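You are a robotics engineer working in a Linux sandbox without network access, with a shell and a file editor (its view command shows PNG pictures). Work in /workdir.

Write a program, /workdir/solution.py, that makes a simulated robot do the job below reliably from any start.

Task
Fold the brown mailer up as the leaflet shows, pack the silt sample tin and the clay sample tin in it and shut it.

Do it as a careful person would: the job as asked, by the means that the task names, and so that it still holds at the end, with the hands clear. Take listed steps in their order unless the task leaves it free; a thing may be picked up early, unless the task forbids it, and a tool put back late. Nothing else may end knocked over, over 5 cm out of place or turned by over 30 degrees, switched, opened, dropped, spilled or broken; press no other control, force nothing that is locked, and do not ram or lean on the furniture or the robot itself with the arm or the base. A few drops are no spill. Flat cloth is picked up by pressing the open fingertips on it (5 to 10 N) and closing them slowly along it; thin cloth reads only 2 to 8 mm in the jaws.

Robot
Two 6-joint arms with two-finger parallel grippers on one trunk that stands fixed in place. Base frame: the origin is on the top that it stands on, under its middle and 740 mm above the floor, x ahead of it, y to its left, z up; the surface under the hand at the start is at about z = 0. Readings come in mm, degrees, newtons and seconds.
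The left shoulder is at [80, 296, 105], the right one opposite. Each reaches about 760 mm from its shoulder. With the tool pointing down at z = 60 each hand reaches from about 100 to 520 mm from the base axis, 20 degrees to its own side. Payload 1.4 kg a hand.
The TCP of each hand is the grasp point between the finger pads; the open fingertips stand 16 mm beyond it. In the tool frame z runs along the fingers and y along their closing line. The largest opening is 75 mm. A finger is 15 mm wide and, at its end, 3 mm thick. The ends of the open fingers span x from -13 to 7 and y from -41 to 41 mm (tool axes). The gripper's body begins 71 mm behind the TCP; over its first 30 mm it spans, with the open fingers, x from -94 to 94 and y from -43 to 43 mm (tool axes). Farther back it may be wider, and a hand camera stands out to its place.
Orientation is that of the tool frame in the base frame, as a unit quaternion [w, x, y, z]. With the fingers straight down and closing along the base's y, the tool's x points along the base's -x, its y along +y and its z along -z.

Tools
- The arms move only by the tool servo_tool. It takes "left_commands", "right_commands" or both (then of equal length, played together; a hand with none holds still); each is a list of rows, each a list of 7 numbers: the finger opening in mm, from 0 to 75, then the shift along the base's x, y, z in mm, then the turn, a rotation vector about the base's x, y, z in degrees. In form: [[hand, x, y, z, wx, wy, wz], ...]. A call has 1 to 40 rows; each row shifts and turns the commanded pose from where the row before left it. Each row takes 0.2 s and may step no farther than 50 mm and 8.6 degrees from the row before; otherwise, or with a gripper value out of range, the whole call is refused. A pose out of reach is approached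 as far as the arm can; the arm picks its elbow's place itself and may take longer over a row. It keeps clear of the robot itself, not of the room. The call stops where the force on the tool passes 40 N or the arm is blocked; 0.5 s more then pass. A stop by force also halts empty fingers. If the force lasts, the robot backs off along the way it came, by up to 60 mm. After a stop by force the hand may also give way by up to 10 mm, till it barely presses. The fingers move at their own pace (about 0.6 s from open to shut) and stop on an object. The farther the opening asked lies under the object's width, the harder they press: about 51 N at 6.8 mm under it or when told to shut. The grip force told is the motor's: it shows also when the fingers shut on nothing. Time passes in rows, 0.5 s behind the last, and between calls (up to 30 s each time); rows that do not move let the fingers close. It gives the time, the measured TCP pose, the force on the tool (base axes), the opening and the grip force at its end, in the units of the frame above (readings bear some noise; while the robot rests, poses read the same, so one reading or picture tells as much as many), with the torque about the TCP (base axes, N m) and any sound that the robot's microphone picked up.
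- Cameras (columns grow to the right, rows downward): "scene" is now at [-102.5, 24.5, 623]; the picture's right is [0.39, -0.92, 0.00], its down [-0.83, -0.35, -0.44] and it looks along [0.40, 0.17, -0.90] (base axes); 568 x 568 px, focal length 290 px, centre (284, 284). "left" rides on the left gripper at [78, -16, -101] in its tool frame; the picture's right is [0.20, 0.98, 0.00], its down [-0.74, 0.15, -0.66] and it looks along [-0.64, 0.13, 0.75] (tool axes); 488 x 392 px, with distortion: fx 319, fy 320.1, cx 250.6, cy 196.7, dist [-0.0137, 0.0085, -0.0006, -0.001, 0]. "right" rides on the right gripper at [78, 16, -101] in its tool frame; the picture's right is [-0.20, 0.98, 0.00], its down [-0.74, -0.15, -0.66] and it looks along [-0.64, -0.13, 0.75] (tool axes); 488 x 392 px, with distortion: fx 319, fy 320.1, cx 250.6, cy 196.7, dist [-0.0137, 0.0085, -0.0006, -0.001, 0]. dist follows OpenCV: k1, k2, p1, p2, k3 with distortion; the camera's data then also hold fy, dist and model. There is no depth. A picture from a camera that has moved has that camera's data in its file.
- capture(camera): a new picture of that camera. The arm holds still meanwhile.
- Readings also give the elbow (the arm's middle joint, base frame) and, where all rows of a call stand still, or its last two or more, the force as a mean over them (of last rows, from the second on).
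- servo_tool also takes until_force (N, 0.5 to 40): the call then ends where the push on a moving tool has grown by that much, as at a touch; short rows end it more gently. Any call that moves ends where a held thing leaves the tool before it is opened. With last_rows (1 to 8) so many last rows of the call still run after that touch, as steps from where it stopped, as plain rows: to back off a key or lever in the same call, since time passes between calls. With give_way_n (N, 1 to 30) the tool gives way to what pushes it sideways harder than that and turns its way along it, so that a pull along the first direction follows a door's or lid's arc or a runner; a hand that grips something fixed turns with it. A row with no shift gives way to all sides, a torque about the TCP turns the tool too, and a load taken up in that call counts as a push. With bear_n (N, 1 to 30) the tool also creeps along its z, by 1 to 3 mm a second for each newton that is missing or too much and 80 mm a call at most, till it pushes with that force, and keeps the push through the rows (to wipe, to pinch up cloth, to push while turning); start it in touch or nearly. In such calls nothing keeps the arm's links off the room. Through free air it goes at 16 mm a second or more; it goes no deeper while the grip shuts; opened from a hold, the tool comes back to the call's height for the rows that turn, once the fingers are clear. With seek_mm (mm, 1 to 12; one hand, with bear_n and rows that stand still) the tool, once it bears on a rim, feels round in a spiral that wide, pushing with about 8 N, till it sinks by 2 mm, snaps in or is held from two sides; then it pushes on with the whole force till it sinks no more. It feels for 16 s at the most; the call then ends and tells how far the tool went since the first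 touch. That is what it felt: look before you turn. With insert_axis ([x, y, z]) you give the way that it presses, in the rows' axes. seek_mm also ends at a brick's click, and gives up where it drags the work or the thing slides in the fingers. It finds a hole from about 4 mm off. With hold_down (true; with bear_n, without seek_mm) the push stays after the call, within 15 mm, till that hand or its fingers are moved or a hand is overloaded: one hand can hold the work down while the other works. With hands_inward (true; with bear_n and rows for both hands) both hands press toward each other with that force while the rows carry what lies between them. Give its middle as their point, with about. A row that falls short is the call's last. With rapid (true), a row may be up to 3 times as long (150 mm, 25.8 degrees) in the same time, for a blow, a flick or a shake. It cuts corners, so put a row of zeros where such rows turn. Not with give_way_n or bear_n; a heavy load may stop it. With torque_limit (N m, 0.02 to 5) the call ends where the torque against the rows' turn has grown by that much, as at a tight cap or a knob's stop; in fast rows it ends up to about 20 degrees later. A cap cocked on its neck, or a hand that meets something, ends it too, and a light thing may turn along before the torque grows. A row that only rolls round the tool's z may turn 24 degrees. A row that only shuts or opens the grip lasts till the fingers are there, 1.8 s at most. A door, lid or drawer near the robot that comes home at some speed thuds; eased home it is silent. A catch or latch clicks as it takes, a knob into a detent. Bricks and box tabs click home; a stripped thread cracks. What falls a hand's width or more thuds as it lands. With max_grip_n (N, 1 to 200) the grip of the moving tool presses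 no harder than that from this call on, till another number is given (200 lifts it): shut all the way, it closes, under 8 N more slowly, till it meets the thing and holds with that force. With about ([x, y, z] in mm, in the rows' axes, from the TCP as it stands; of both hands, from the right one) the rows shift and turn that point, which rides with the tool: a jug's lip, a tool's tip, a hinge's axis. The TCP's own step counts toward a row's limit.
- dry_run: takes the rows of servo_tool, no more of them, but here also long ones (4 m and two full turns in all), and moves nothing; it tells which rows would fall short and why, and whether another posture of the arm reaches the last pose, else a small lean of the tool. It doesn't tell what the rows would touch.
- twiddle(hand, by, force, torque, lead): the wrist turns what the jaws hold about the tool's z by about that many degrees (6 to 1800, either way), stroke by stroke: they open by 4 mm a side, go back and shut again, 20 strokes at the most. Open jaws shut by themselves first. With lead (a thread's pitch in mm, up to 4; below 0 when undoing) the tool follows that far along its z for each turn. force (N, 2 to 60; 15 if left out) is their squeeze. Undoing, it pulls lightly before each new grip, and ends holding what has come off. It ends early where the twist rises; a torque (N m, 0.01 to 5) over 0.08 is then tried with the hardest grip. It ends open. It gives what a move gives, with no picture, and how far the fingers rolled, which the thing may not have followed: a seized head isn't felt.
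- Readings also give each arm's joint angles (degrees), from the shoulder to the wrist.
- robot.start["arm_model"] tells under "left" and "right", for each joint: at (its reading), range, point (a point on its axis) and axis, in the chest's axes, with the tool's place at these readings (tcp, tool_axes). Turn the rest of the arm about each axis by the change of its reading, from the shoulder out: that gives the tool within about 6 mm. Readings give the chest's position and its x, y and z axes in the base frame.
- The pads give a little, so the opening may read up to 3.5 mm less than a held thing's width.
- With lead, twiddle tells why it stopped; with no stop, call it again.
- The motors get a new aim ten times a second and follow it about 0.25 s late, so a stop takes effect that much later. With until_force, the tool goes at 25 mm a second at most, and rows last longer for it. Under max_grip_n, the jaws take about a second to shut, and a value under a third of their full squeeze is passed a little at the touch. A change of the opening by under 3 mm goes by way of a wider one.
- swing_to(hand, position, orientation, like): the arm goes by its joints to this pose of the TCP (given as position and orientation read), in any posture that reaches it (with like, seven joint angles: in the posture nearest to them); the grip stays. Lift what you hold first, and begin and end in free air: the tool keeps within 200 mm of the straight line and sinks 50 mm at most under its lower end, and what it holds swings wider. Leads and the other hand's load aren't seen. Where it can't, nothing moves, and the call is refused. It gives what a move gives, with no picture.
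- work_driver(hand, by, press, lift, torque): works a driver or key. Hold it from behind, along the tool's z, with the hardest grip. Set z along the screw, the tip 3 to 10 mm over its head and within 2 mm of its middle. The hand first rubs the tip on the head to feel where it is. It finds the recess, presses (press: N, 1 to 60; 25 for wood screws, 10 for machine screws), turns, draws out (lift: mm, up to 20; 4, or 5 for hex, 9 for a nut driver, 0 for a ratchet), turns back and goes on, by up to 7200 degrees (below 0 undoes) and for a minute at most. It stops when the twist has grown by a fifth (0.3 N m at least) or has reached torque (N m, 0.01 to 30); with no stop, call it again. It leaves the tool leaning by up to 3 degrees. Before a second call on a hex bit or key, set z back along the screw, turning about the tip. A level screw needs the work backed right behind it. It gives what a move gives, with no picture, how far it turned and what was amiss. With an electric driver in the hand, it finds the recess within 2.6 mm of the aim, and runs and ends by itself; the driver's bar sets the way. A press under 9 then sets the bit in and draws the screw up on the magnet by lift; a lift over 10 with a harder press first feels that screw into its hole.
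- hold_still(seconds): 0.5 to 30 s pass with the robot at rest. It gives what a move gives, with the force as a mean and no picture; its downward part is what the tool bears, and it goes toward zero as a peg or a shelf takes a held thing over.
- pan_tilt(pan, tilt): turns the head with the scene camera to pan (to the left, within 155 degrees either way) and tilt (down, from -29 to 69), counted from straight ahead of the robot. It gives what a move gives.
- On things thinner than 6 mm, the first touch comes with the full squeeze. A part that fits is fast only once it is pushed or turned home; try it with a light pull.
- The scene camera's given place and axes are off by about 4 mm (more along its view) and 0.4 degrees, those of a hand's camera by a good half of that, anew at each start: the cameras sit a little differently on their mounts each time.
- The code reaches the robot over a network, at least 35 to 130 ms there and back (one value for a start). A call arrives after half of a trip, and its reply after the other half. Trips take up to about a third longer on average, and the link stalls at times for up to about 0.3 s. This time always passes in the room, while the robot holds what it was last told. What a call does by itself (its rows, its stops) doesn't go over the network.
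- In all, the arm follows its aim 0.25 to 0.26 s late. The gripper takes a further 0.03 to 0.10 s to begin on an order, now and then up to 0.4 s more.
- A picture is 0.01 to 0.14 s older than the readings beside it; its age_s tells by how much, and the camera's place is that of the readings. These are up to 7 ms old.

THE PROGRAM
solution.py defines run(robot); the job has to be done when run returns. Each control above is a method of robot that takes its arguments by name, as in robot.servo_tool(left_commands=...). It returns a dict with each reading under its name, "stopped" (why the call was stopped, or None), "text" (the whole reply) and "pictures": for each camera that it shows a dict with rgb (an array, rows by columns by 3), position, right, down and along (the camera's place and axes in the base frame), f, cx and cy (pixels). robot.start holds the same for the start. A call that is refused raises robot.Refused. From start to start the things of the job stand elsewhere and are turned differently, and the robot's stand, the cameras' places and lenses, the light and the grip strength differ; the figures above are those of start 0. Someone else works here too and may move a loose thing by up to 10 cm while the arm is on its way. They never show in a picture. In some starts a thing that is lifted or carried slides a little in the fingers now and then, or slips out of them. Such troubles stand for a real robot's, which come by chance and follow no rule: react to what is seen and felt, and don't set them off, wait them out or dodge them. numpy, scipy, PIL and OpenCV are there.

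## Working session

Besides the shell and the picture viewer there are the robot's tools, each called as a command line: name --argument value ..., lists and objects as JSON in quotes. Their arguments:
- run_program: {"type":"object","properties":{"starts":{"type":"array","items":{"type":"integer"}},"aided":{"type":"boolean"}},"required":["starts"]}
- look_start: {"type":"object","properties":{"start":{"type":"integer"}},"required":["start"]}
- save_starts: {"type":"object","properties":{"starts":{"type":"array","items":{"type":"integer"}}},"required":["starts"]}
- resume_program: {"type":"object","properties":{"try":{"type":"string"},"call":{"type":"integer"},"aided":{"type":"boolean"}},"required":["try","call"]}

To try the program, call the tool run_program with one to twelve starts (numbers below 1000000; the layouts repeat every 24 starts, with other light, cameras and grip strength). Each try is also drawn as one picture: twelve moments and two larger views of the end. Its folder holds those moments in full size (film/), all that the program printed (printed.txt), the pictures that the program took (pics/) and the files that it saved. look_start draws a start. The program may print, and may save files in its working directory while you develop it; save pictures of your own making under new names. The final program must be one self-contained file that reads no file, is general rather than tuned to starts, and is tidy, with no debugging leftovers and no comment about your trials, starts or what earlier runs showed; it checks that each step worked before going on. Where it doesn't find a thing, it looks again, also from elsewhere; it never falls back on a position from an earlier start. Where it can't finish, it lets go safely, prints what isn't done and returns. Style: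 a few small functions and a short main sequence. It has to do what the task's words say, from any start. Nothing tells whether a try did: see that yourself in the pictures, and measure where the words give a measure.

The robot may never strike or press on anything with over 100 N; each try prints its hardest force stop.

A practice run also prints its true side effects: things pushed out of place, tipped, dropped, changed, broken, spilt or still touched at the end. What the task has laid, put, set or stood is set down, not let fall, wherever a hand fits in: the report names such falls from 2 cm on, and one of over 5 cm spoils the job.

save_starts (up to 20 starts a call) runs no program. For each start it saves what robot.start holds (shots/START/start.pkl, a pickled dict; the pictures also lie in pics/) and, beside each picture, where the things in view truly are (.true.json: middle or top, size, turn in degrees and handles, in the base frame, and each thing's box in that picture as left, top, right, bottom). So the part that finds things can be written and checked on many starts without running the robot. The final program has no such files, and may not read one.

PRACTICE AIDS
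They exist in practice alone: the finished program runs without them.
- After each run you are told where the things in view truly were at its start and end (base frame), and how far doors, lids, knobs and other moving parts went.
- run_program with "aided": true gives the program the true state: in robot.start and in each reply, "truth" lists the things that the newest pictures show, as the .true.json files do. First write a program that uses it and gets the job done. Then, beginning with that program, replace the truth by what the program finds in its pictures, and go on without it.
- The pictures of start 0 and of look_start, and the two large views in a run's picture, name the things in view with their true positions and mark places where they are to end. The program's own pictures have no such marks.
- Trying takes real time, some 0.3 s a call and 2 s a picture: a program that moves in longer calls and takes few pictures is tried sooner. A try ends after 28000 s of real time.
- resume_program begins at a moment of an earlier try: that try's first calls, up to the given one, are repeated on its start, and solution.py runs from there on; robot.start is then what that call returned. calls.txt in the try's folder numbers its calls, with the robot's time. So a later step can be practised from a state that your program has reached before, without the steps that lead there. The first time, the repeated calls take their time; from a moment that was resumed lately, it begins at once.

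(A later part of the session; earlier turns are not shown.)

```bash
cd /workdir; cat dev/design.py
```

```text
from exp import *
import coll,card,itertools
class W:
    """waypoint of one hand: tip place, tool axes, opening, force; A: panel angles then; skip: panels it is meant to touch"""
    def __init__(s,p,R,g=0,F=None,A=None,skip=(),step=6): s.p=np.array(p,float); s.R=R; s.g=g; s.F=F; s.A=A or {}; s.skip=skip; s.step=step
    def t(s): return (s.p,s.R,s.g,s.F)
def place(h,w,pos):
    Rm=rot(Z,pos[2] if len(pos)>2 else -90); R=Rm@w.R; return ik(h,np.array([*pos[:2],0])+Rm@w.p-R@TIP,R)
def margins(pos,ways,A0,leaf=395):
    """ways {h:[W]}; the shorter list stays at its last"""
    n=max(map(len,ways.values())); M={}; A=dict(A0)
    def put(k,v,i,*e):
        if v<M.get(k,(999,))[0]: M[k]=(round(float(v)),i,*e)
    for i in range(n):
        ws={h:w[min(i,len(w)-1)] for h,w in ways.items()}; Q={}
        for w in ws.values(): A.update(w.A)
        for h,w in ws.items():
            q,m=place(h,w,pos); Q[h]=q; put('j'+h[0],m,i,int(np.minimum(q-LO,HI-q).argmin()))
            for k,(d,at) in card.clear(h,w.p-w.R@TIP,w.R,round(w.g),A,w.skip).items(): put('c'+h[0],d,i,k,at)
            C=coll.spheres(h,q,coll.S0[:,1:]); put('leaf',((leaf+.364*C[:,2]-C[:,0])*.94-coll.S0[:,4]+999*(C[:,2]>300)).min(),i)
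            up=(coll.LK>=2)&(coll.LK<6); Rm=rot(Z,pos[2] if len(pos)>2 else -90); D=card.sdf((C[up]-[*pos[:2],0])@Rm,A); D['table']=C[up,2]
            for k,d in D.items(): put('arm',(d-coll.S0[up,4]).min(),i,h,k)
        for k,v in coll.gaps(Q).items(): put('s'+k[0],v,i)
    return M
def score(M): return min(v[0]*{'j':1.5,'c':2}.get(k[0],1) for k,v in M.items())
def brief(M,lim=25): return ' '.join(f'{k}={v}' for k,v in M.items() if v[0]<lim).replace(', ',',')
def scan(f,top=4,**P):
    R=[]
    for v in itertools.product(*P.values()):
        kw=dict(zip(P,v)); M=f(**kw); R.append((score(M),kw,M))
    for s,kw,M in sorted(R,key=lambda r:-r[0])[:top]: print(s,kw,brief(M))
def D(a): return np.array([np.cos(np.radians(a)),np.sin(np.radians(a)),0])
def flip(name,c,az,L,roll,side=0,end=25,N=11):
    c=np.array([*c,0.]); d=D(az); rad=lambda t:d*np.cos(np.radians(t))+Z*np.sin(np.radians(t)); R=lambda t:rot(d,side)@aim(az,1+(end-1)*min(t,120)/120,roll); k=(name,)
    w=[W(c+d*(L+8)+Z*45,R(0)),W(c+d*(L+8),R(0)),W(c+d*(L+2.5)-Z*2.5,R(0),0,-N*d,skip=k,step=2)]
    w+=[W(c+rad(t)*(L+2)-Z*.5,R(t),0,-N*f*rad(t)+3*rad(t+90),{name:t},k,3) for t,f in((8,1),(20,1),(35,.85),(50,.6))]
    w+=[W(c+Z*1.5+rad(t)*L*r+rad(t-90)*4,R(t),0,f*rad(t+90)-n*rad(t),{name:t},k,4) for t,r,f,n in((72,.8,3,2),(95,.68,4,0),(120,.68,4,0),(140,.68,7,0))]
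    return w+[W(c+Z*1.5+rad(t)*L*r+rad(t-90)*4,R(120),A={name:t},skip=k,step=10) for t,r in((120,.7),(95,.85))]+[W(c+d*10+Z*(L+18),R(60),A={name:80},step=20)]
COF=np.array([0,51.5,0])
def run_way(x,h,ws,dz=0,split=True,**kw):
    b=x.b; rows=[]
    for w in ws:
        new=b.line(h,[x.cmd(h,w.p+[0,0,dz],w.R,w.g,w.F)],w.step); keep=b.cmd[h],b.grip[h]
        if split: b.play({h:new},**kw); x.show(h,' '.join(f'{k}:{v}' for k,v in w.A.items()))
        else: rows+=[(keep,new)]; b.cmd[h]=new[-1][:2]; b.grip[h]=w.g
    if rows: b.cmd[h],b.grip[h]=rows[0][0]; b.play({h:sum((r[1] for r in rows),[])},**kw); x.show(h)
def reach(x,ws):
    for h in ws: x.b.mem['bias'+h]=0
    x.b.play({h:x.b.jline(h,*x.cmd(h,w.p,w.R,w.g)) for h,w in ws.items()})
def up(x,hs=H,z=45):
    x.b.play({h:x.b.line(h,[(x.b.pose(h)[0]+[0,0,5],x.b.pose(h)[1]),(x.b.pose(h)[0]+[0,0,z],)]) for h in hs})
def push(x,h,e,n,dist,lean=18,deep=4):
    e=np.array([*e,0.]); n=D(n); r=e-COF; w=np.cross(r,n)[2]/123**2; v=n+w*np.cross(Z,r); w/=np.linalg.norm(v); v=unit(v)
    P=[e-n*3]; K=int(dist/10)+1
    for k in range(K): P.append(P[-1]+rot(Z,np.degrees(w*dist*(k+.5)/K))@v*dist/K)
    m=unit(P[-1]-P[0]); az=np.degrees(np.arctan2(m[1],m[0])); S=e-n*12; a=np.degrees(w*dist)
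    R=choose2(x,{h:[(abs(da)*.2,(da,roll),[(p,ray(az+da,lean,roll)) for p in (S,P[-1],S+Z*45,P[-1]+Z*45)]) for da in (0,-30,30) for roll in range(0,360,30)]})[h][0][1]
    reach(x,{h:W(S+Z*45,R)}); z=land(x,{h:(S[:2],R)})[h]
    x.path(h,[(p+Z*(z-deep*min(1,k/2)-1),R,0,m*3-Z*2) for k,p in enumerate(P)],5); x.show(h); print('  wanted',P[-1])
    o=x.o+x.R@(P[-1]-rot(Z,a)@P[0]); goal=[*o[:2],rv(x.R)[2]+a]; up(x,[h]); x.b.snap('scene'); print('  expected',np.array(goal)); x.sync(goal); x.b.angles()
def slide(x,h,p,to,N=10,lean=15):
    p=np.array([*p,3.]); d=x.R.T@(np.array([*to,0])-x.o); m=unit(d); az=np.degrees(np.arctan2(m[1],m[0]))
    R=choose2(x,{h:[(abs(da)*.2,(da,roll),[(w,ray(az+da,lean,roll)) for w in (p,p+d,p+Z*45,p+d+Z*45)]) for da in (0,-30,30) for roll in range(0,360,30)]})[h][0][1]
    reach(x,{h:W(p+Z*45,R)}); z=land(x,{h:(p[:2],R)},3)[h]; p[2]=z; F=-Z*N+m*(N*.5+2)
    x.path(h,[(p,R,0,F),(p+d,R,0,F)],6); x.show(h); print('  wanted',p+d)
    up(x,[h]); x.b.snap('scene'); x.sync([*to,rv(x.R)[2]]); x.b.angles()
def do_flip(x,h,ws,hold=8,split=True):
    z=land(x,{h:(ws[1].p[:2],ws[1].R)})[h]; run_way(x,h,ws[2:-3],z,split); x.b.call('hold_still',seconds=hold); x.show(h,'held'); run_way(x,h,ws[-3:],z,False)
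def do_pin(x,h,w,N=16,F=None):
    z=land(x,{h:(w.p[:2],w.R)},3)[h]; x.path(h,[([*w.p[:2],z],w.R,0,N*(w.R[:,2] if F is None else np.array(F,float)))]); x.show(h,'pin')
def hi(w,z=45): return W(w.p+Z*z,w.R,w.g)
READY=np.array([20,-28,112,70,90,0.])
def angles_now(x):
    if not hasattr(x,'A'): x.A={}
    if not mock(x):
        for n,t in x.b.truth.items():
            if 'now' in t: x.A[''.join(w[0] for w in n.split())]=t['now']
    return x.A
def transit_margin(x,h,Q,g):
    o=H[1-H.index(h)]; qo=ik(o,*x.b.cmd[o])[0]; A=angles_now(x); m=[]; w=[]
    for a,c in zip(Q,Q[1:]):
        for t in np.linspace(0,1,int(np.abs(c-a).max()/7)+2):
            q=a+(c-a)*t; G=coll.gaps({h:q,o:qo}); p,R=true_tool(h,*fk(h,q),x.th[h]); cl=card.clear(h,x.R.T@(p-x.o),x.R.T@R,round(g),A,tipfree=-1); cl['table']=(cl['table'][0]-22,)
            C=coll.spheres(h,q,coll.S0[:,1:]); m.append([G[h],G['both'],min(v[0] for v in cl.values())+5,((395+.364*C[:,2]-C[:,0])*.94-coll.S0[:,4]+999*(C[:,2]>300)+999*(np.abs(C[:,1])>280)).min()])
    m=np.array(m); return (m-np.minimum(12,np.minimum(m[0],m[-1])-1)).min(0)
def reach(x,ws):
    for h,w in ws.items():
        x.b.mem['bias'+h]=0; q0=ik(h,*x.b.cmd[h])[0]; q1=ik(h,*x.cmd(h,w.p,w.R,w.g)[:2])[0] if isinstance(w,W) else np.array(w,float); g=w.g if isinstance(w,W) else x.b.grip[h]; best=None
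        back=lambda q,k:np.r_[q[0],q[1:4]+k*(READY[1:4]-q[1:4]),q[4:]]; mid=lambda q:np.r_[READY[:4],q[4:]]
        for i,V in enumerate(([],[back((q0+q1)/2,.5)],[back(q0,.6),back(q1,.6)],[back(q0,1),back(q1,1)],[back(q0,1),mid(q0),mid(q1),back(q1,1)],[mid(q0),mid(q1)])):
            Q=[q0,*V,q1]; m=transit_margin(x,h,Q,g)
            if best is None or m.min()>best[0].min(): best=(m,Q,i)
            if m.min()>=0: break
        if best[0].min()<0: print('  MOCK transit',h,x.b.n+1,best[0],best[2])
        rows=[]; keep=x.b.cmd[h]
        for q in best[1][1:]: rows+=x.b.jline(h,*fk(h,q),g); x.b.cmd[h]=rows[-1][:2]
        x.b.cmd[h]=keep; x.b.play({h:rows})
def do_pin(x,h,w,N=20,F=(0,0,0)):
    z=land(x,{h:(w.p[:2],w.R)},3)[h]; p=x.tip(h); p[2]=z; F=np.array(F,float)-N*Z
    for k in range(3):
        x.path(h,[(p,w.R,0,F)]); f=-x.spring(h)[2]
        if f>N-3 or mock(x): break
        p=x.tip(h); p[2]=z=z-(N-f)/3
    x.show(h,'pin')
def over(name,c,az,L,roll,t0,side=0,l0=12,l1=25,r=.7,N=6,end=140):
    """second stroke: from under the raised edge to the hard stop"""
    c=np.array([*c,0.]); d=D(az); rad=lambda t:d*np.cos(np.radians(t))+Z*np.sin(np.radians(t)); lean=lambda t:np.interp(t,[t0,110],[l0,l1]); R=lambda t:rot(d,side)@aim(az,lean(t),roll); k=(name,)
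    h0=L*np.sin(np.radians(t0)); tip=lambda t,h:c+rad(t)*L-Z*(h-1)+d*(2.6+h*np.tan(np.radians(10-lean(t))))
    w=[W(c+d*(L+12)+Z*45,R(0),A={name:t0}),W(c+d*(L+12)+Z*1,R(0)),W(tip(t0,h0),R(t0),0,-N*d*.7,skip=k,step=3)]
    w+=[W(tip(t,h),R(t),0,-N*f*rad(t)+3*rad(t+90),{name:t},k,3) for t,h,f in (((t0+50)/2,h0,1),(50,max(h0,12),.8),(70,L*(1-r),.3))]
    w+=[W(c+Z*1.5+rad(t)*L*r+rad(t-90)*4,R(t),0,f*rad(t+90),{name:t},k,4) for t,f in((95,4),(120,5),(end,8))]
    return w+[W(c+Z*1.5+rad(t)*L*q+rad(t-90)*4,R(120),A={name:t},skip=k,step=10) for t,q in((120,r),(95,.85))]+[W(c+d*10+Z*(L+18),R(60),A={name:80},step=20)]
def backway(u,roll,l0,l1,side=0,N=7,r=100):
    c=np.array([u,54,0.]); d=D(90); L=208; rad=lambda t:d*np.cos(np.radians(t))+Z*np.sin(np.radians(t)); lean=lambda t:np.interp(t,[0,60,140],[l0,l1,l1+5]); R=lambda t:rot(d,side)@aim(90,lean(t),roll); k=('tf',); A=lambda t:{'bw':t}
    w=[W(c+d*(L+10)+Z*45,R(0)),W(c+d*(L+10),R(0)),W(c+d*(L+2.5)-Z*2.5,R(0),0,-N*d,skip=k,step=2)]
    w+=[W(c+rad(t)*(L+1)-Z*.5,R(t),0,-N*f*rad(t)+1*rad(t+90),A(t),k,4) for t,f in((3,1),(8,1),(15,1),(25,.8),(35,.6),(45,.3))]
    w+=[W(c+rad(t)*L-Z*h+d*(3+h*np.tan(np.radians(14-lean(t)))),R(t),0,1*rad(t+90),A(t),k,6) for t,h in((55,20),(70,45),(85,58))]
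    k=('tf','l'); w+=[W(c+Z*1.5+rad(t)*q+rad(t-90)*4,R(t),0,f*rad(t+90),A(t),k,6) for t,q,f in((105,140,1.5),(122,(140+r)/2,2),(140,r,4))]
    return w+[W(c+Z*1.5+rad(t)*q+rad(t-90)*4,R(t),A=A(t),skip=k,step=10) for t,q in((120,125),(100,155))]+[W(c+d*35+Z*225,R(60),A=A(80),step=20)]
def lidpt(u,r,t,off=4): return np.array([u,54,1.5])+(D(90)*np.cos(np.radians(t))+Z*np.sin(np.radians(t)))*r+(D(90)*np.sin(np.radians(t))-Z*np.cos(np.radians(t)))*off
def lidn(t): return -D(90)*np.sin(np.radians(t))+Z*np.cos(np.radians(t))
def wingway(roll,lean,az1,lean1,az0=0,r=114):
    R=lambda t:aim(np.interp(t,[0,60],[az0,az1]),np.interp(t,[30,90],[lean,lean1]),roll); k=('rlw','l'); A=lambda t,w=40:{'bw':t,'rlw':w}
    w=[W([133,54+r,45],R(0),A=A(0,20)),W([133,54+r,1],R(0)),W([104,54+r,2],R(0),0,[-2,0,0],A(0,30),k,4)]
    return w+[W(lidpt(u,r,t),R(t),0,lidn(t)*1.5+[-f,0,0],A(t),k,5) for t,u,f in((8,90,2),(20,84,2),(40,80,1),(60,78,0),(80,76,0),(97,72,0))]+[W(lidpt(u,r,t),R(90),A=A(t,20),skip=k,step=10) for t,u in((80,80),(60,95))]+[W(lidpt(150,r,60),R(90),A=A(50,20))]
def rearway(az,l0,l1,side,N=6,roll=180,u=88,r=110,s=1):
    """lifts lid and back wall by the rear edge of a wing"""
    L=205-(u-77)*19/43-54; n=np.array([.4*s,.915]); k=('rlw','llw'); A=lambda t:{'bw':t}; rad=lambda t:D(90)*np.cos(np.radians(t))+Z*np.sin(np.radians(t))
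    R=lambda t:rot(Y,s*np.interp(t,[0,45],[side[0],side[1]]))@aim(90-s*az,np.interp(t,[0,45,90],[l0,l1,l1]),roll); pt=lambda t,q,uu=u:np.array([uu*s,54,0])+rad(t)*q; N_=lambda t:X*n[0]+rad(t)*n[1]
    w=[W(pt(0,L+13)+Z*45,R(0)),W(pt(0,L+13),R(0)),W(pt(0,L+5)-Z*1.5,R(0),0,-(N+3)*N_(0),skip=k,step=2)]
    w+=[W(pt(t,L+5)-Z*.5,R(t),0,-N*f*N_(t)+1.3*rad(t+90),A(t),k,4) for t,f in((4,1),(10,1),(18,1),(26,1),(35,.9),(45,.6))]
    w+=[W(pt(t,L)-Z*h+D(90)*6,R(t),0,1.3*rad(t+90),A(t),k,6) for t,h in((55,12),(70,25),(85,32))]
    k+=('l',); w+=[W(lidpt(uu*s,q,t,6),R(t),0,f*rad(t+90),A(t),k,6) for t,q,uu,f in((100,r,u-3,2),(120,r-5,u-10,2),(140,r-10,u-18,4))]
    return w
def padoff(R,d,g):
    """from the middle between the tips to the inner face of the finger on side d, negated"""
    y=R[:,1]; return -y*np.sign(y@d)*g/2
def rearway(l0,l1,s1,N=5,roll=-90,u=92,r=112,s=1,g=50,az1=24,u1=100):
    n=np.array([.4*s,.915]); k=('rlw','llw'); A=lambda t:{'bw':t}; rad=lambda t:D(90)*np.cos(np.radians(t))+Z*np.sin(np.radians(t)); Lu=lambda u:205-(u-77)*19/43-54; L=Lu(u)
    R=lambda t:rot(Y,s*np.interp(t,[35,72],[0,s1]))@aim(90-s*np.interp(t,[20,70],[24,az1]),np.interp(t,[0,40,90],[l0,l1,l1]),roll*s); pt=lambda t,q,uu=u:np.array([uu*s,54,0])+rad(t)*q; N_=lambda t:X*n[0]+rad(t)*n[1]
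    Wp=lambda p,t,*a,**kw:W(p+padoff(R(t),D(90),g),R(t),g,*a,**kw)
    w=[Wp(pt(0,L)+N_(0)*7+Z*45,0),Wp(pt(0,L)+N_(0)*7,0),Wp(pt(0,L)-Z*1.5,0,-(N+4)*N_(0),skip=k,step=2)]
    w+=[Wp(pt(t,L)-Z*.5,t,-N*f*N_(t)+1.3*rad(t+90),A(t),k,4) for t,f in((4,1),(10,1),(18,1),(26,1),(35,.9),(45,.8))]
    w+=[Wp(pt(t,Lu(uu),uu)-Z*h+D(90)*1,t,1.3*rad(t+90),A(t),k,6) for t,h,uu in((57,8,u+3),(70,18,u1),(85,25,u1))]
    k+=('l',); w+=[Wp(lidpt(uu*s,q,t,1.5),t,f*rad(t+90),A(t),k,6) for t,q,uu,f in((97,r,u1-3,2),)]
    return w
def rearway2(az,l0,l1,side,t0=8,N=4,roll=180,u=90,r=110,s=1):
    """lifts lid and back wall by the raised rear edge of a wing"""
    L=205-(u-77)*19/43-54; n=np.array([.4*s,.915]); k=('rlw','llw'); A=lambda t:{'bw':t}; rad=lambda t:D(90)*np.cos(np.radians(t))+Z*np.sin(np.radians(t))
    R=lambda t:rot(Y,s*np.interp(t,[0,45],[side[0],side[1]]))@aim(90-s*az,np.interp(t,[0,45,90],[l0,l1,l1]),roll); pt=lambda t,q,uu=u:np.array([uu*s,54,0])+rad(t)*q; N_=lambda t:X*n[0]+rad(t)*n[1]
    h0=L*np.sin(np.radians(t0))-3
    w=[W(pt(0,L+16)+Z*50,R(0)),W(pt(0,L+16)+Z*3,R(0)),W(pt(t0,L+3)-Z*h0,R(0),0,-N*N_(0),skip=k,step=3)]
    w+=[W(pt(t,L+3)-Z*h0,R(t),0,-N*f*N_(t)+1.3*rad(t+90),A(t),k,4) for t,f in((16,1),(26,1),(35,.8),(45,.5))]
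    w+=[W(pt(t,L)-Z*h+D(90)*6,R(t),0,1.3*rad(t+90),A(t),k,6) for t,h in((57,20),(70,27),(85,32))]
    k+=('l',); w+=[W(lidpt(uu*s,q,t,6),R(t),0,f*rad(t+90),A(t),k,6) for t,q,uu,f in((95,r,u-3,2),(120,r-5,u-10,2),(140,r-10,u-18,4))]
    return w
def rearway2(az,l0,l1,side,N=4,roll=180,u=98,r=118,s=1,h0=6):
    """lifts lid and back wall by the rear edge of a wing that stands a little off the table"""
    L=205-(u-77)*1.06*19/43-54; n=np.array([.4*s,.915]); k=('rlw','llw'); A=lambda t:{'bw':t}; rad=lambda t:D(90)*np.cos(np.radians(t))+Z*np.sin(np.radians(t))
    R=lambda t:rot(Y,s*np.interp(t,[0,45],[side[0],side[1]]))@aim(90-s*az,np.interp(t,[0,45,90],[l0,l1,l1]),roll); pt=lambda t,q,uu=u:np.array([uu*s,54,0])+rad(t)*q+rad(t+90)*7; N_=lambda t:X*n[0]+rad(t)*n[1]
    w=[W(pt(0,L+18)+Z*45,R(0)),W(pt(0,L+18)-Z*7,R(0)),W(pt(0,L+5)-Z*h0,R(0),0,-(N+1)*N_(0),skip=k,step=3)]
    w+=[W(pt(t,L-1)-Z*h+D(90)*5,R(t),0,-N*f*N_(t)+1.3*rad(t+90)+Z*2*(t<60),A(t),k,4) for t,f,h in((8,1,h0),(18,1,h0),(30,.9,h0),(42,.6,h0),(55,.3,h0+1),(70,0,11),(85,0,18))]
    k+=('l',); w+=[W(lidpt(uu*s,q,t,o),R(t),0,f*rad(t+90),A(t),k,6) for t,q,uu,f,o in((100,r,u-5,2,2),(120,r-10,u-18,2,5),(140,r-20,u-28,4,6))]
    return w
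def lidway(roll,l0,l1,az0,az1,r=85,u=62,t0=46):
    R=lambda t:aim(np.interp(t,[60,130],[az0,az1]),np.interp(t,[60,130],[l0,l1]),roll); A=lambda t:{'bw':t}; k=('l',); t1=t0-10
    w=[W(lidpt(150,r,t1),R(0),A=A(t0)),W(lidpt(u,r,t1),R(0),step=12)]
    w+=[W(lidpt(u,r,t,5),R(t),0,lidn(t)*f,A(t),k,6) for t,f in((t0,0),(70,1.5),(90,3),(115,3),(140,4),(146,5))]
    return w+[W(lidpt(u,r,t,5),R(t),A=A(max(t,85)),skip=k,step=8) for t in(120,100,72)]+[W(lidpt(150,r,72),R(72),step=15)]
def lidway(az,l0,l1,s0,s1,roll=180,u=83,t0=46,r=100,h=14):
    L=148; R=lambda t:rot(Y,np.interp(t,[90,130],[s0,s1]))@aim(90-az,np.interp(t,[46,100],[l0,l1]),roll); A=lambda t:{'bw':t}; k=('l','rlw'); e=lambda t,o=5:lidpt(u,L,t,0)-Z*h+D(90)*o
    w=[W(e(t0,25)+[45,0,20],R(0),A=A(t0)),W(e(t0,20),R(0),step=12)]
    w+=[W(e(t),R(t),0,lidn(t)*f,A(t),k,6) for t,f in((t0,0),(65,1.5),(85,2.5))]
    w+=[W(lidpt(uu,q,t,4),R(t),0,lidn(t)*f,A(t),k,6) for t,q,uu,f in((100,126,u-5,2.5),(120,r+10,u-15,3),(140,r,u-20,4),(140,r,u-20,7))]
    return w+[W(lidpt(uu,q,t,5),R(t),A=A(max(t,85)),skip=k,step=8) for t,q,uu in((120,r+10,u-10),(100,126,u),(75,135,u+3))]+[W(lidpt(145,135,75),R(72),step=15)]
def prise(name,c,az,L,roll,N,g=0,l0=1,k=.35,side=0,ts=(8,14,20,25,30,35,40,45,50,55),T=3):
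    c=np.array([*c,0.]); d=D(az); rad=lambda t:d*np.cos(np.radians(t))+Z*np.sin(np.radians(t)); R=lambda t:rot(d,side)@aim(az,l0-k*t,roll); kk=(name,)
    Wp=lambda p,t,*a,**kw:W(p+(padoff(R(t),d,g) if g else d*2.5),R(t),g,*a,**kw)
    return [Wp(c+d*(L+6)+Z*45,0),Wp(c+d*(L+6),0),Wp(c+d*L-Z*2,0,-N*d,skip=kk,step=2)]+[Wp(c+rad(t)*L-Z*.5,t,-N*rad(t)+T*rad(t+90),{name:t},kk,2) for t in ts]
def earway(name,roll,az,l0,l1,r=33,z=30,wall=80,end=140,F=3):
    """sweeps an ear inwards with the tip on its outer face"""
    su=1 if name[0]=='r' else -1; sv=1 if name[1]=='b' else -1; wn='bw' if sv>0 else 'fw'
    def at(t,q=r,o=4.5):
        R,p=card.panels({wn:wall,name:t})[name]; return R@[su*(85+q),sv*(54+z),1.5-o]+p,R@Z
    R=lambda t:aim(np.interp(t,[0,140],az),np.interp(t,[0,140],[l0,l1]),np.interp(t,[0,140],roll)); k=(name,)
    w=[W(at(0,o=20)[0]+Z*45,R(0)),W(at(0,o=16)[0],R(0),step=12)]
    return w+[W(at(t)[0],R(t),0,at(t)[1]*F*(1+(t>=end)),{name:t},k,5) for t in (0,25,50,75,100,120,end)]+[W(at(t)[0],R(t),A={name:max(t,80)},skip=k,step=8) for t in(110,70)]+[W(at(70,o=8)[0]+Z*50,R(70),step=15)]
def earpt(name,t,wall,q=33,z=28,o=4.5):
    su=1 if name[0]=='r' else -1; sv=1 if name[1]=='b' else -1
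    R,p=card.panels({'bw' if sv>0 else 'fw':wall,name:t})[name]; return R@[su*(85+q),sv*(54+z),1.5-o]+p,R@Z
def ear(name,ts,O0,O1,wall=80,F=(2,3),q=33,z=28,res=None,out=(0,0,50)):
    """O: (lean azimuth, lean, camera azimuth) at the first and last angle"""
    def R(t):
        a,l,c=(np.interp(t,[ts[0],ts[-1]],[i,j]) for i,j in zip(O0,O1)); return aim(a,l,c-a)
    at=lambda t,o=4.5:earpt(name,t,wall,q,z,o); k=(name,); t0=ts[0]; res=res or ts[-1]*.55
    w=[W(at(t0,18)[0]+out,R(t0),A={name:t0}),W(at(t0,14)[0],R(t0),step=12)]
    w+=[W(at(t)[0],R(t),0,at(t)[1]*F[t>=ts[-1]],{name:t},k,5) for t in ts]
    return w+[W(at(t)[0],R(ts[-1]),A={name:max(t,res)},skip=k,step=8) for t in((ts[-1]+res)/2,res-12)]+[W(at(res-12)[0]+out,R(ts[-1]),step=15)]
def rollway(s,v,l,c,side=(0,0),g=42,t0=20,l0=None):
    """second stroke of a side: up, over and down between the jaws; l: lean to the front; c: camera azimuth"""
    n='r' if s>0 else 'l'; k=(n+'ow',n+'wt',n+'iw'); m=np.array([s,1,1]); l0=l if l0 is None else l0
    R=lambda t:rot(Y,s*np.interp(t,[60,160],side))@aim(-90,np.interp(t,[60,120],[l0,l]),c+90); A=lambda o,t:{k[0]:o,k[1]:t/2,k[2]:t/2}
    rad=lambda t:np.array([np.cos(np.radians(t)),0,np.sin(np.radians(t))]); Wp=lambda p,t,*a,**kw:W(p*m+padoff(R(t),-s*X,g),R(t),g,*a,**kw); c0=np.array([88.3,v,1.5]); c1=np.array([87,v,59.])
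    e=lambda t:c0+rad(t)*114+[5,0,-16]
    w=[Wp(e(t0)+[15,0,40],0,A=A(t0,0)),Wp(e(t0)+[12,0,0],0,step=12)]
    w+=[Wp(e(t),t,rad(t+90)*m*1.5-rad(t)*m*f,A(t,0),k,6) for t,f in((t0,2),(38,2),(55,1.5),(72,0),(90,0))]
    w+=[Wp(c1+rad(t)*r+rad(t-90)*4,t,rad(t+90)*m*3,A(90,t-90),k,5) for t,r in((115,36),(140,32),(160,28))]
    w+=[W([84*s,v,z],R(180),gg,[0,0,-f],A(90,t),k+(n+'fe',n+'be'),4) for z,gg,f,t in((50,g,3,110),(32,g,3,140),(22,g*.6,2,160),(18,0,0,180))]
    return w
MX=np.diag([-1.,1,1])
def mir(w):
    if isinstance(w,list): return [mir(a) for a in w]
    sw=lambda n:n if len(n)<3 else {'r':'l','l':'r'}[n[0]]+n[1:]
    return W(MX@w.p,MX@w.R@np.diag([1,-1,1.]),w.g,None if w.F is None else MX@w.F,{sw(k):v for k,v in w.A.items()},tuple(map(sw,w.skip)),w.step)
def O(a,l,c): return aim(a,l,c-a)
def lift(x,h,z=90):
    p=x.tip(h); R=x.R.T@true_tool(h,*x.b.pose(h),x.th[h])[1]; g=x.b.grip[h]; x.path(h,[(p+Z*4,R,g),([*p[:2],z],R,g)],15)
def carry(x,h,goal,u=30):
    R=O(0,0,0 if h=='right' else 180); p=np.array([u,-54,26.]); Rg=x.R.T@rot(Z,goal[2]); og=x.R.T@(np.array([*goal[:2],0])-x.o)
    reach(x,{h:W(p+[0,-8,55],R,62)}); x.path(h,[(p+[0,-8,0],R,62),(p,R,20),(p,R,0),(p,R,0),(p,R,0)],12); x.show(h)
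    x.path(h,[(og+Rg@p,Rg@R,0)],12); x.show(h); x.path(h,[(og+Rg@p,Rg@R,40)]*3+[(og+Rg@p+Z*55,Rg@R,40)],15); x.b.snap('scene'); x.sync(goal); x.b.angles()
def grab(x,h,goal,u=-35,N=15,l=30):
    R=O(180,l,180); p=np.array([u,-54,28.]); w=[W(p+[-10,-8,55],R,62),W(p+[0,-8,0],R,62),W(p,R,20),W(p,R,0)]
    if h=='right': w=mir(w)
    p,R=w[-1].p,w[-1].R; Rg=x.R.T@rot(Z,goal[2]); og=x.R.T@(np.array([*goal[:2],0])-x.o)
    reach(x,{h:w[0]}); x.path(h,[a.t() for a in w[1:]]+[w[-1].t()]*3,12); x.show(h)
    x.path(h,[(og+Rg@p,Rg@R,0)],12); x.path(h,[(og+Rg@p,Rg@R,0,-Z*N)],12); x.b.snap('scene'); x.sync(goal); x.show(h)
def rollway(v=-10,l=38,l0=10,s0=35,s1=20,g=42):
    """right side: from under the raised edge up, over and down between the jaws"""
    k=('row','rwt','riw'); A=lambda o,t:{k[0]:o,k[1]:t/2,k[2]:t/2}
    def w(u,z,side,lean,F,a,gg=g,mid=False,skip=k,step=6):
        R=rot(Y,side)@aim(-90,lean,0); return W(np.array([u,v,z])+(0 if mid else padoff(R,-X,gg)),R,gg,F,a,skip,step)
    return [w(235,50,s0,l0,None,A(0,0),skip=()),w(230,8,s0,l0,None,A(0,0),skip=(),step=12),w(188,6,s0,l0,None,A(14,0)),
      w(172,22,s0,l0,[-2,0,0],A(28,5)),w(150,48,s0,(l0+l)/2,[-2,0,0],A(45,10)),w(122,72,(s0+s1)/2,l,[-2,0,0],A(66,10)),w(94,88,s1,l,[-2,0,0],A(88,10)),
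      w(74,86,s1/2,l,[-2,0,0],A(90,35)),w(63,74,0,l,[-2,0,-1],A(90,65))]+[w(84,z,0,l,[0,0,-f],A(90,t),gg,True,k+('rfe','rbe'),4) for z,gg,f,t in((52,g,3,105),(34,g,3,135),(24,g*.6,2,160),(20,0,0,180))]
def tilt(x,h,p,R,dz,a,N=0):
    Q=rot(Y,-a if h=='left' else a); x.path(h,[(p+Z*dz,Q@R,0,-Z*N)],8)
def rollway(v=-10,l=38,l0=12,s0=32,s1=15,g=42):
    """right side: from under the raised edge up, over and down between the jaws"""
    k=('row','rwt','riw'); A=lambda o,t:{k[0]:o,k[1]:t/2,k[2]:t/2}
    def w(u,z,side,lean,F,a,gg=0,mid=False,skip=k,step=6):
        R=rot(Y,side)@aim(-90,lean,0); return W(np.array([u,v,z])+(0 if mid else padoff(R,-X,gg)),R,gg,F,a,skip,step)
    return [w(235,50,s0,l0,None,A(0,0),skip=()),w(230,8,s0,l0,None,A(0,0),skip=(),step=12),w(188,6,s0,l0,None,A(14,0)),
      w(172,22,s0,l0,[-2,0,0],A(28,5)),w(150,48,s0,(l0+l)/2,[-2,0,0],A(45,10)),w(122,72,(s0+s1)/2,l,[-2,0,0],A(66,10),g/3),w(94,88,s1,l,[-2,0,0],A(88,10),g*2/3),
      w(74,86,s1/2,l,[-2,0,0],A(90,35),g),w(63,74,0,l,[-2,0,-1],A(90,65),g)]+[w(84,z,0,l,[0,0,-f],A(90,t),gg,True,k+('rfe','rbe'),4) for z,gg,f,t in((52,g,3,105),(34,g,3,135),(24,g*.6,2,160),(20,0,0,180))]
def grab(x,h,u=-35,l=30,z=28,off=8):
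    R=O(180,l,180); p=np.array([u,-54,z*1.]); w=[W(p+[-55*np.tan(np.radians(l))*.4,-off,55],R,56),W(p+[0,-off,0],R,56,step=12),W(p+[0,-2,0],R,0)]
    if h=='right': w=mir(w)
    reach(x,{h:w[0]}); x.path(h,[a.t() for a in w[1:]]+[w[-1].t()]*4,12); x.show(h,f"gap {x.b.r[h+'_finger_gap']}"); return w[-1].p+[0,2,0],w[-1].R
def carry(x,h,p,R,goal,N=15):
    Rg=x.R.T@rot(Z,goal[2]); og=x.R.T@(np.array([*goal[:2],0])-x.o)
    x.path(h,[(og+Rg@p+Z*2,Rg@R,0)],12); x.path(h,[(og+Rg@p,Rg@R,0,-Z*N)],12); x.b.snap('scene'); x.sync(goal); x.show(h)
def let_go(x,h,g=40):
    p=x.tip(h); R=x.R.T@true_tool(h,*x.b.pose(h),x.th[h])[1]; x.path(h,[(p,R,x.b.grip[h])]+[(p,R,g)]*3+[(p-R[:,2]*30+Z*40,R,g)],15)
def tumble(x,h,p,R,a,N=5):
    s=1 if h=='right' else -1; c=np.array([88.3*s,0,0]); at=lambda t:(c+rot(Y,s*t)@(p-c),rot(Y,s*t)@R,0,-Z*N)
    for t in (a/3,a*2/3,a): x.path(h,[at(t-a*2/9),at(t-a/9),at(t)],8); x.show(h,f'roll {t:.0f}')
    x.b.snap('scene'); x.b.call('hold_still',seconds=5); x.path(h,[at(t) for t in np.linspace(a,0,8)],8); x.show(h)
def rollway(v=-10,l=38,l0=15,s0=30,s1=15,g=42):
    """right side: from under the raised edge up, over and down between the jaws"""
    k=('row','rwt','riw'); A=lambda o,t:{k[0]:o,k[1]:t/2,k[2]:t/2}
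    def w(u,z,side,lean,F,a,gg=0,mid=False,skip=k,step=6):
        R=rot(Y,side)@aim(-90,lean,0); return W(np.array([u,v,z])+(0 if mid else padoff(R,-X,gg)),R,gg,F,a,skip,step)
    return [w(215,50,s0,l0,None,A(33,0),skip=()),w(195,28,s0,l0,None,A(33,0),skip=(),step=12),w(170,36,s0,l0,None,A(35,0)),
      w(152,55,s0,(l0+l)/2,[-1,0,0],A(46,5)),w(130,68,s0,l,[-2,0,0],A(60,10)),w(110,76,(s0+s1)/2,l,[-2,0,0],A(75,10),g/3),w(92,82,s1,l,[-2,0,0],A(88,10),g*2/3),
      w(74,82,s1/2,l,[-2,0,0],A(90,35),g),w(63,72,0,l,[-2,0,-1],A(90,65),g)]+[w(84,z,0,l,[0,0,-f],A(90,t),gg,True,k+('rfe','rbe'),4) for z,gg,f,t in((52,g,3,105),(34,g,3,135),(24,g*.6,2,160),(20,0,0,180))]
def rollway(v=-10,l=38,l0=15,s0=30,s1=15,g=42):
    """right side: from under the raised edge up, over and down between the jaws"""
    k=('row','rwt','riw'); A=lambda o,t:{k[0]:o,k[1]:min(t,90),k[2]:max(t-90,0)}
    def w(u,z,side,lean,F,a,gg=0,mid=False,skip=k,step=6):
        R=rot(Y,side)@aim(-90,lean,0); return W(np.array([u,v,z])+(0 if mid else padoff(R,-X,gg)),R,gg,F,a,skip,step)
    return [w(215,50,s0,l0,None,A(33,0),skip=()),w(195,28,s0,l0,None,A(33,0),skip=(),step=12),w(170,36,s0,l0,None,A(35,0)),
      w(152,55,s0,(l0+l)/2,[-1,0,0],A(46,5)),w(130,68,s0,l,[-2,0,0],A(60,10)),w(110,76,(s0+s1)/2,l,[-2,0,0],A(75,10),g/3),w(92,80,s1,l,[-2,0,0],A(88,10),g*2/3),
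      w(78,76,s1/2,l,[-2,0,0],A(90,35),g),w(73,66,0,l,[-1,0,-2],A(90,65),g),w(73,56,0,l,[0,0,-6],A(90,100),g),w(68,47,0,l,[0,0,-4],A(90,125),g)]+[w(84,z,0,l,[0,0,-f],A(90,t),gg,True,k+('rfe','rbe'),4) for z,gg,f,t in((36,g*.8,3,145),(26,g*.5,3,160),(20,11,3,175),(18,7,3,180))]
PARK=[20,0,80,70,90,0]
def ear(name,ts,O0,O1,wall=88,F=(2,3),q=36,z=22,res=None,into=(30,0,30),out=(0,0,50),gap=14):
    def R(t):
        a,l,c=(np.interp(t,[ts[0],ts[-1]],[i,j]) for i,j in zip(O0,O1)); return aim(a,l,c-a)
    at=lambda t,o=4.5:earpt(name,t,wall,q,z,o); k=(name,); t0=ts[0]; res=res or ts[-1]*.58
    w=[W(at(t0,gap+6)[0]+into,R(t0),A={name:t0}),W(at(t0,gap)[0],R(t0),step=12)]
    w+=[W(at(t)[0],R(t),0,at(t)[1]*F[t>=ts[-1]],{name:t},k,5) for t in ts]
    return w+[W(at(t)[0],R(ts[-1]),A={name:max(t,res)},skip=k,step=8) for t in((ts[-1]+res)/2,res-14)]+[W(at(res-14)[0]+out,R(ts[-1]),step=15)]
def lidway(az=5,l0=3,l1=5,s0=25,s1=18,roll=180,u=76,t0=44,h=14):
    L=148; R=lambda t:rot(Y,np.interp(t,[90,130],[s0,s1]))@aim(90-az,np.interp(t,[46,100],[l0,l1]),roll); A=lambda t:{'bw':t}; k=('l','rlw','bw'); e=lambda t,o=5:lidpt(u,L,t,0)-Z*h+D(90)*o
    w=[W(e(t0,25)+[45,0,20],R(0),A=A(t0)),W(e(t0,20),R(0),step=12)]
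    w+=[W(e(t),R(t),0,lidn(t)*f,A(t),k,6) for t,f in((t0,0),(65,1.5),(85,2.5))]
    w+=[W(lidpt(uu,q,t,4),R(t),0,lidn(t)*f,A(t),k,s) for t,q,uu,f,s in((100,126,u-5,2.5,6),(120,100,u-15,3,6),(128,70,u-20,3,6),(131,46,u-20,4,6),(141,46,u-20,10,2),(152,46,u-20,18,2))]
    return w+[W(lidpt(uu,q,t,5),R(t),A=A(max(t,90)),skip=k,step=8) for t,q,uu in((135,50,u-20),(122,100,u-10),(102,126,u),(78,135,u+3))]+[W(lidpt(145,135,78),R(72),step=15)]
def move_tin(x,h,c,to):
    T=lambda p:x.R.T@(np.array(p,float)-x.o); R=x.R.T@O(0,0,180)
    reach(x,{h:W(T([*c,60]),R,75)}); x.path(h,[(T([*c,8]),R,75)]+[(T([*c,8]),R,0)]*4+[(T([*c,30]),R,0),(T([*to,30]),R,0),(T([*to,8]),R,0)]+[(T([*to,8]),R,75)]*3+[(T([*to,70]),R,75)],15)
```

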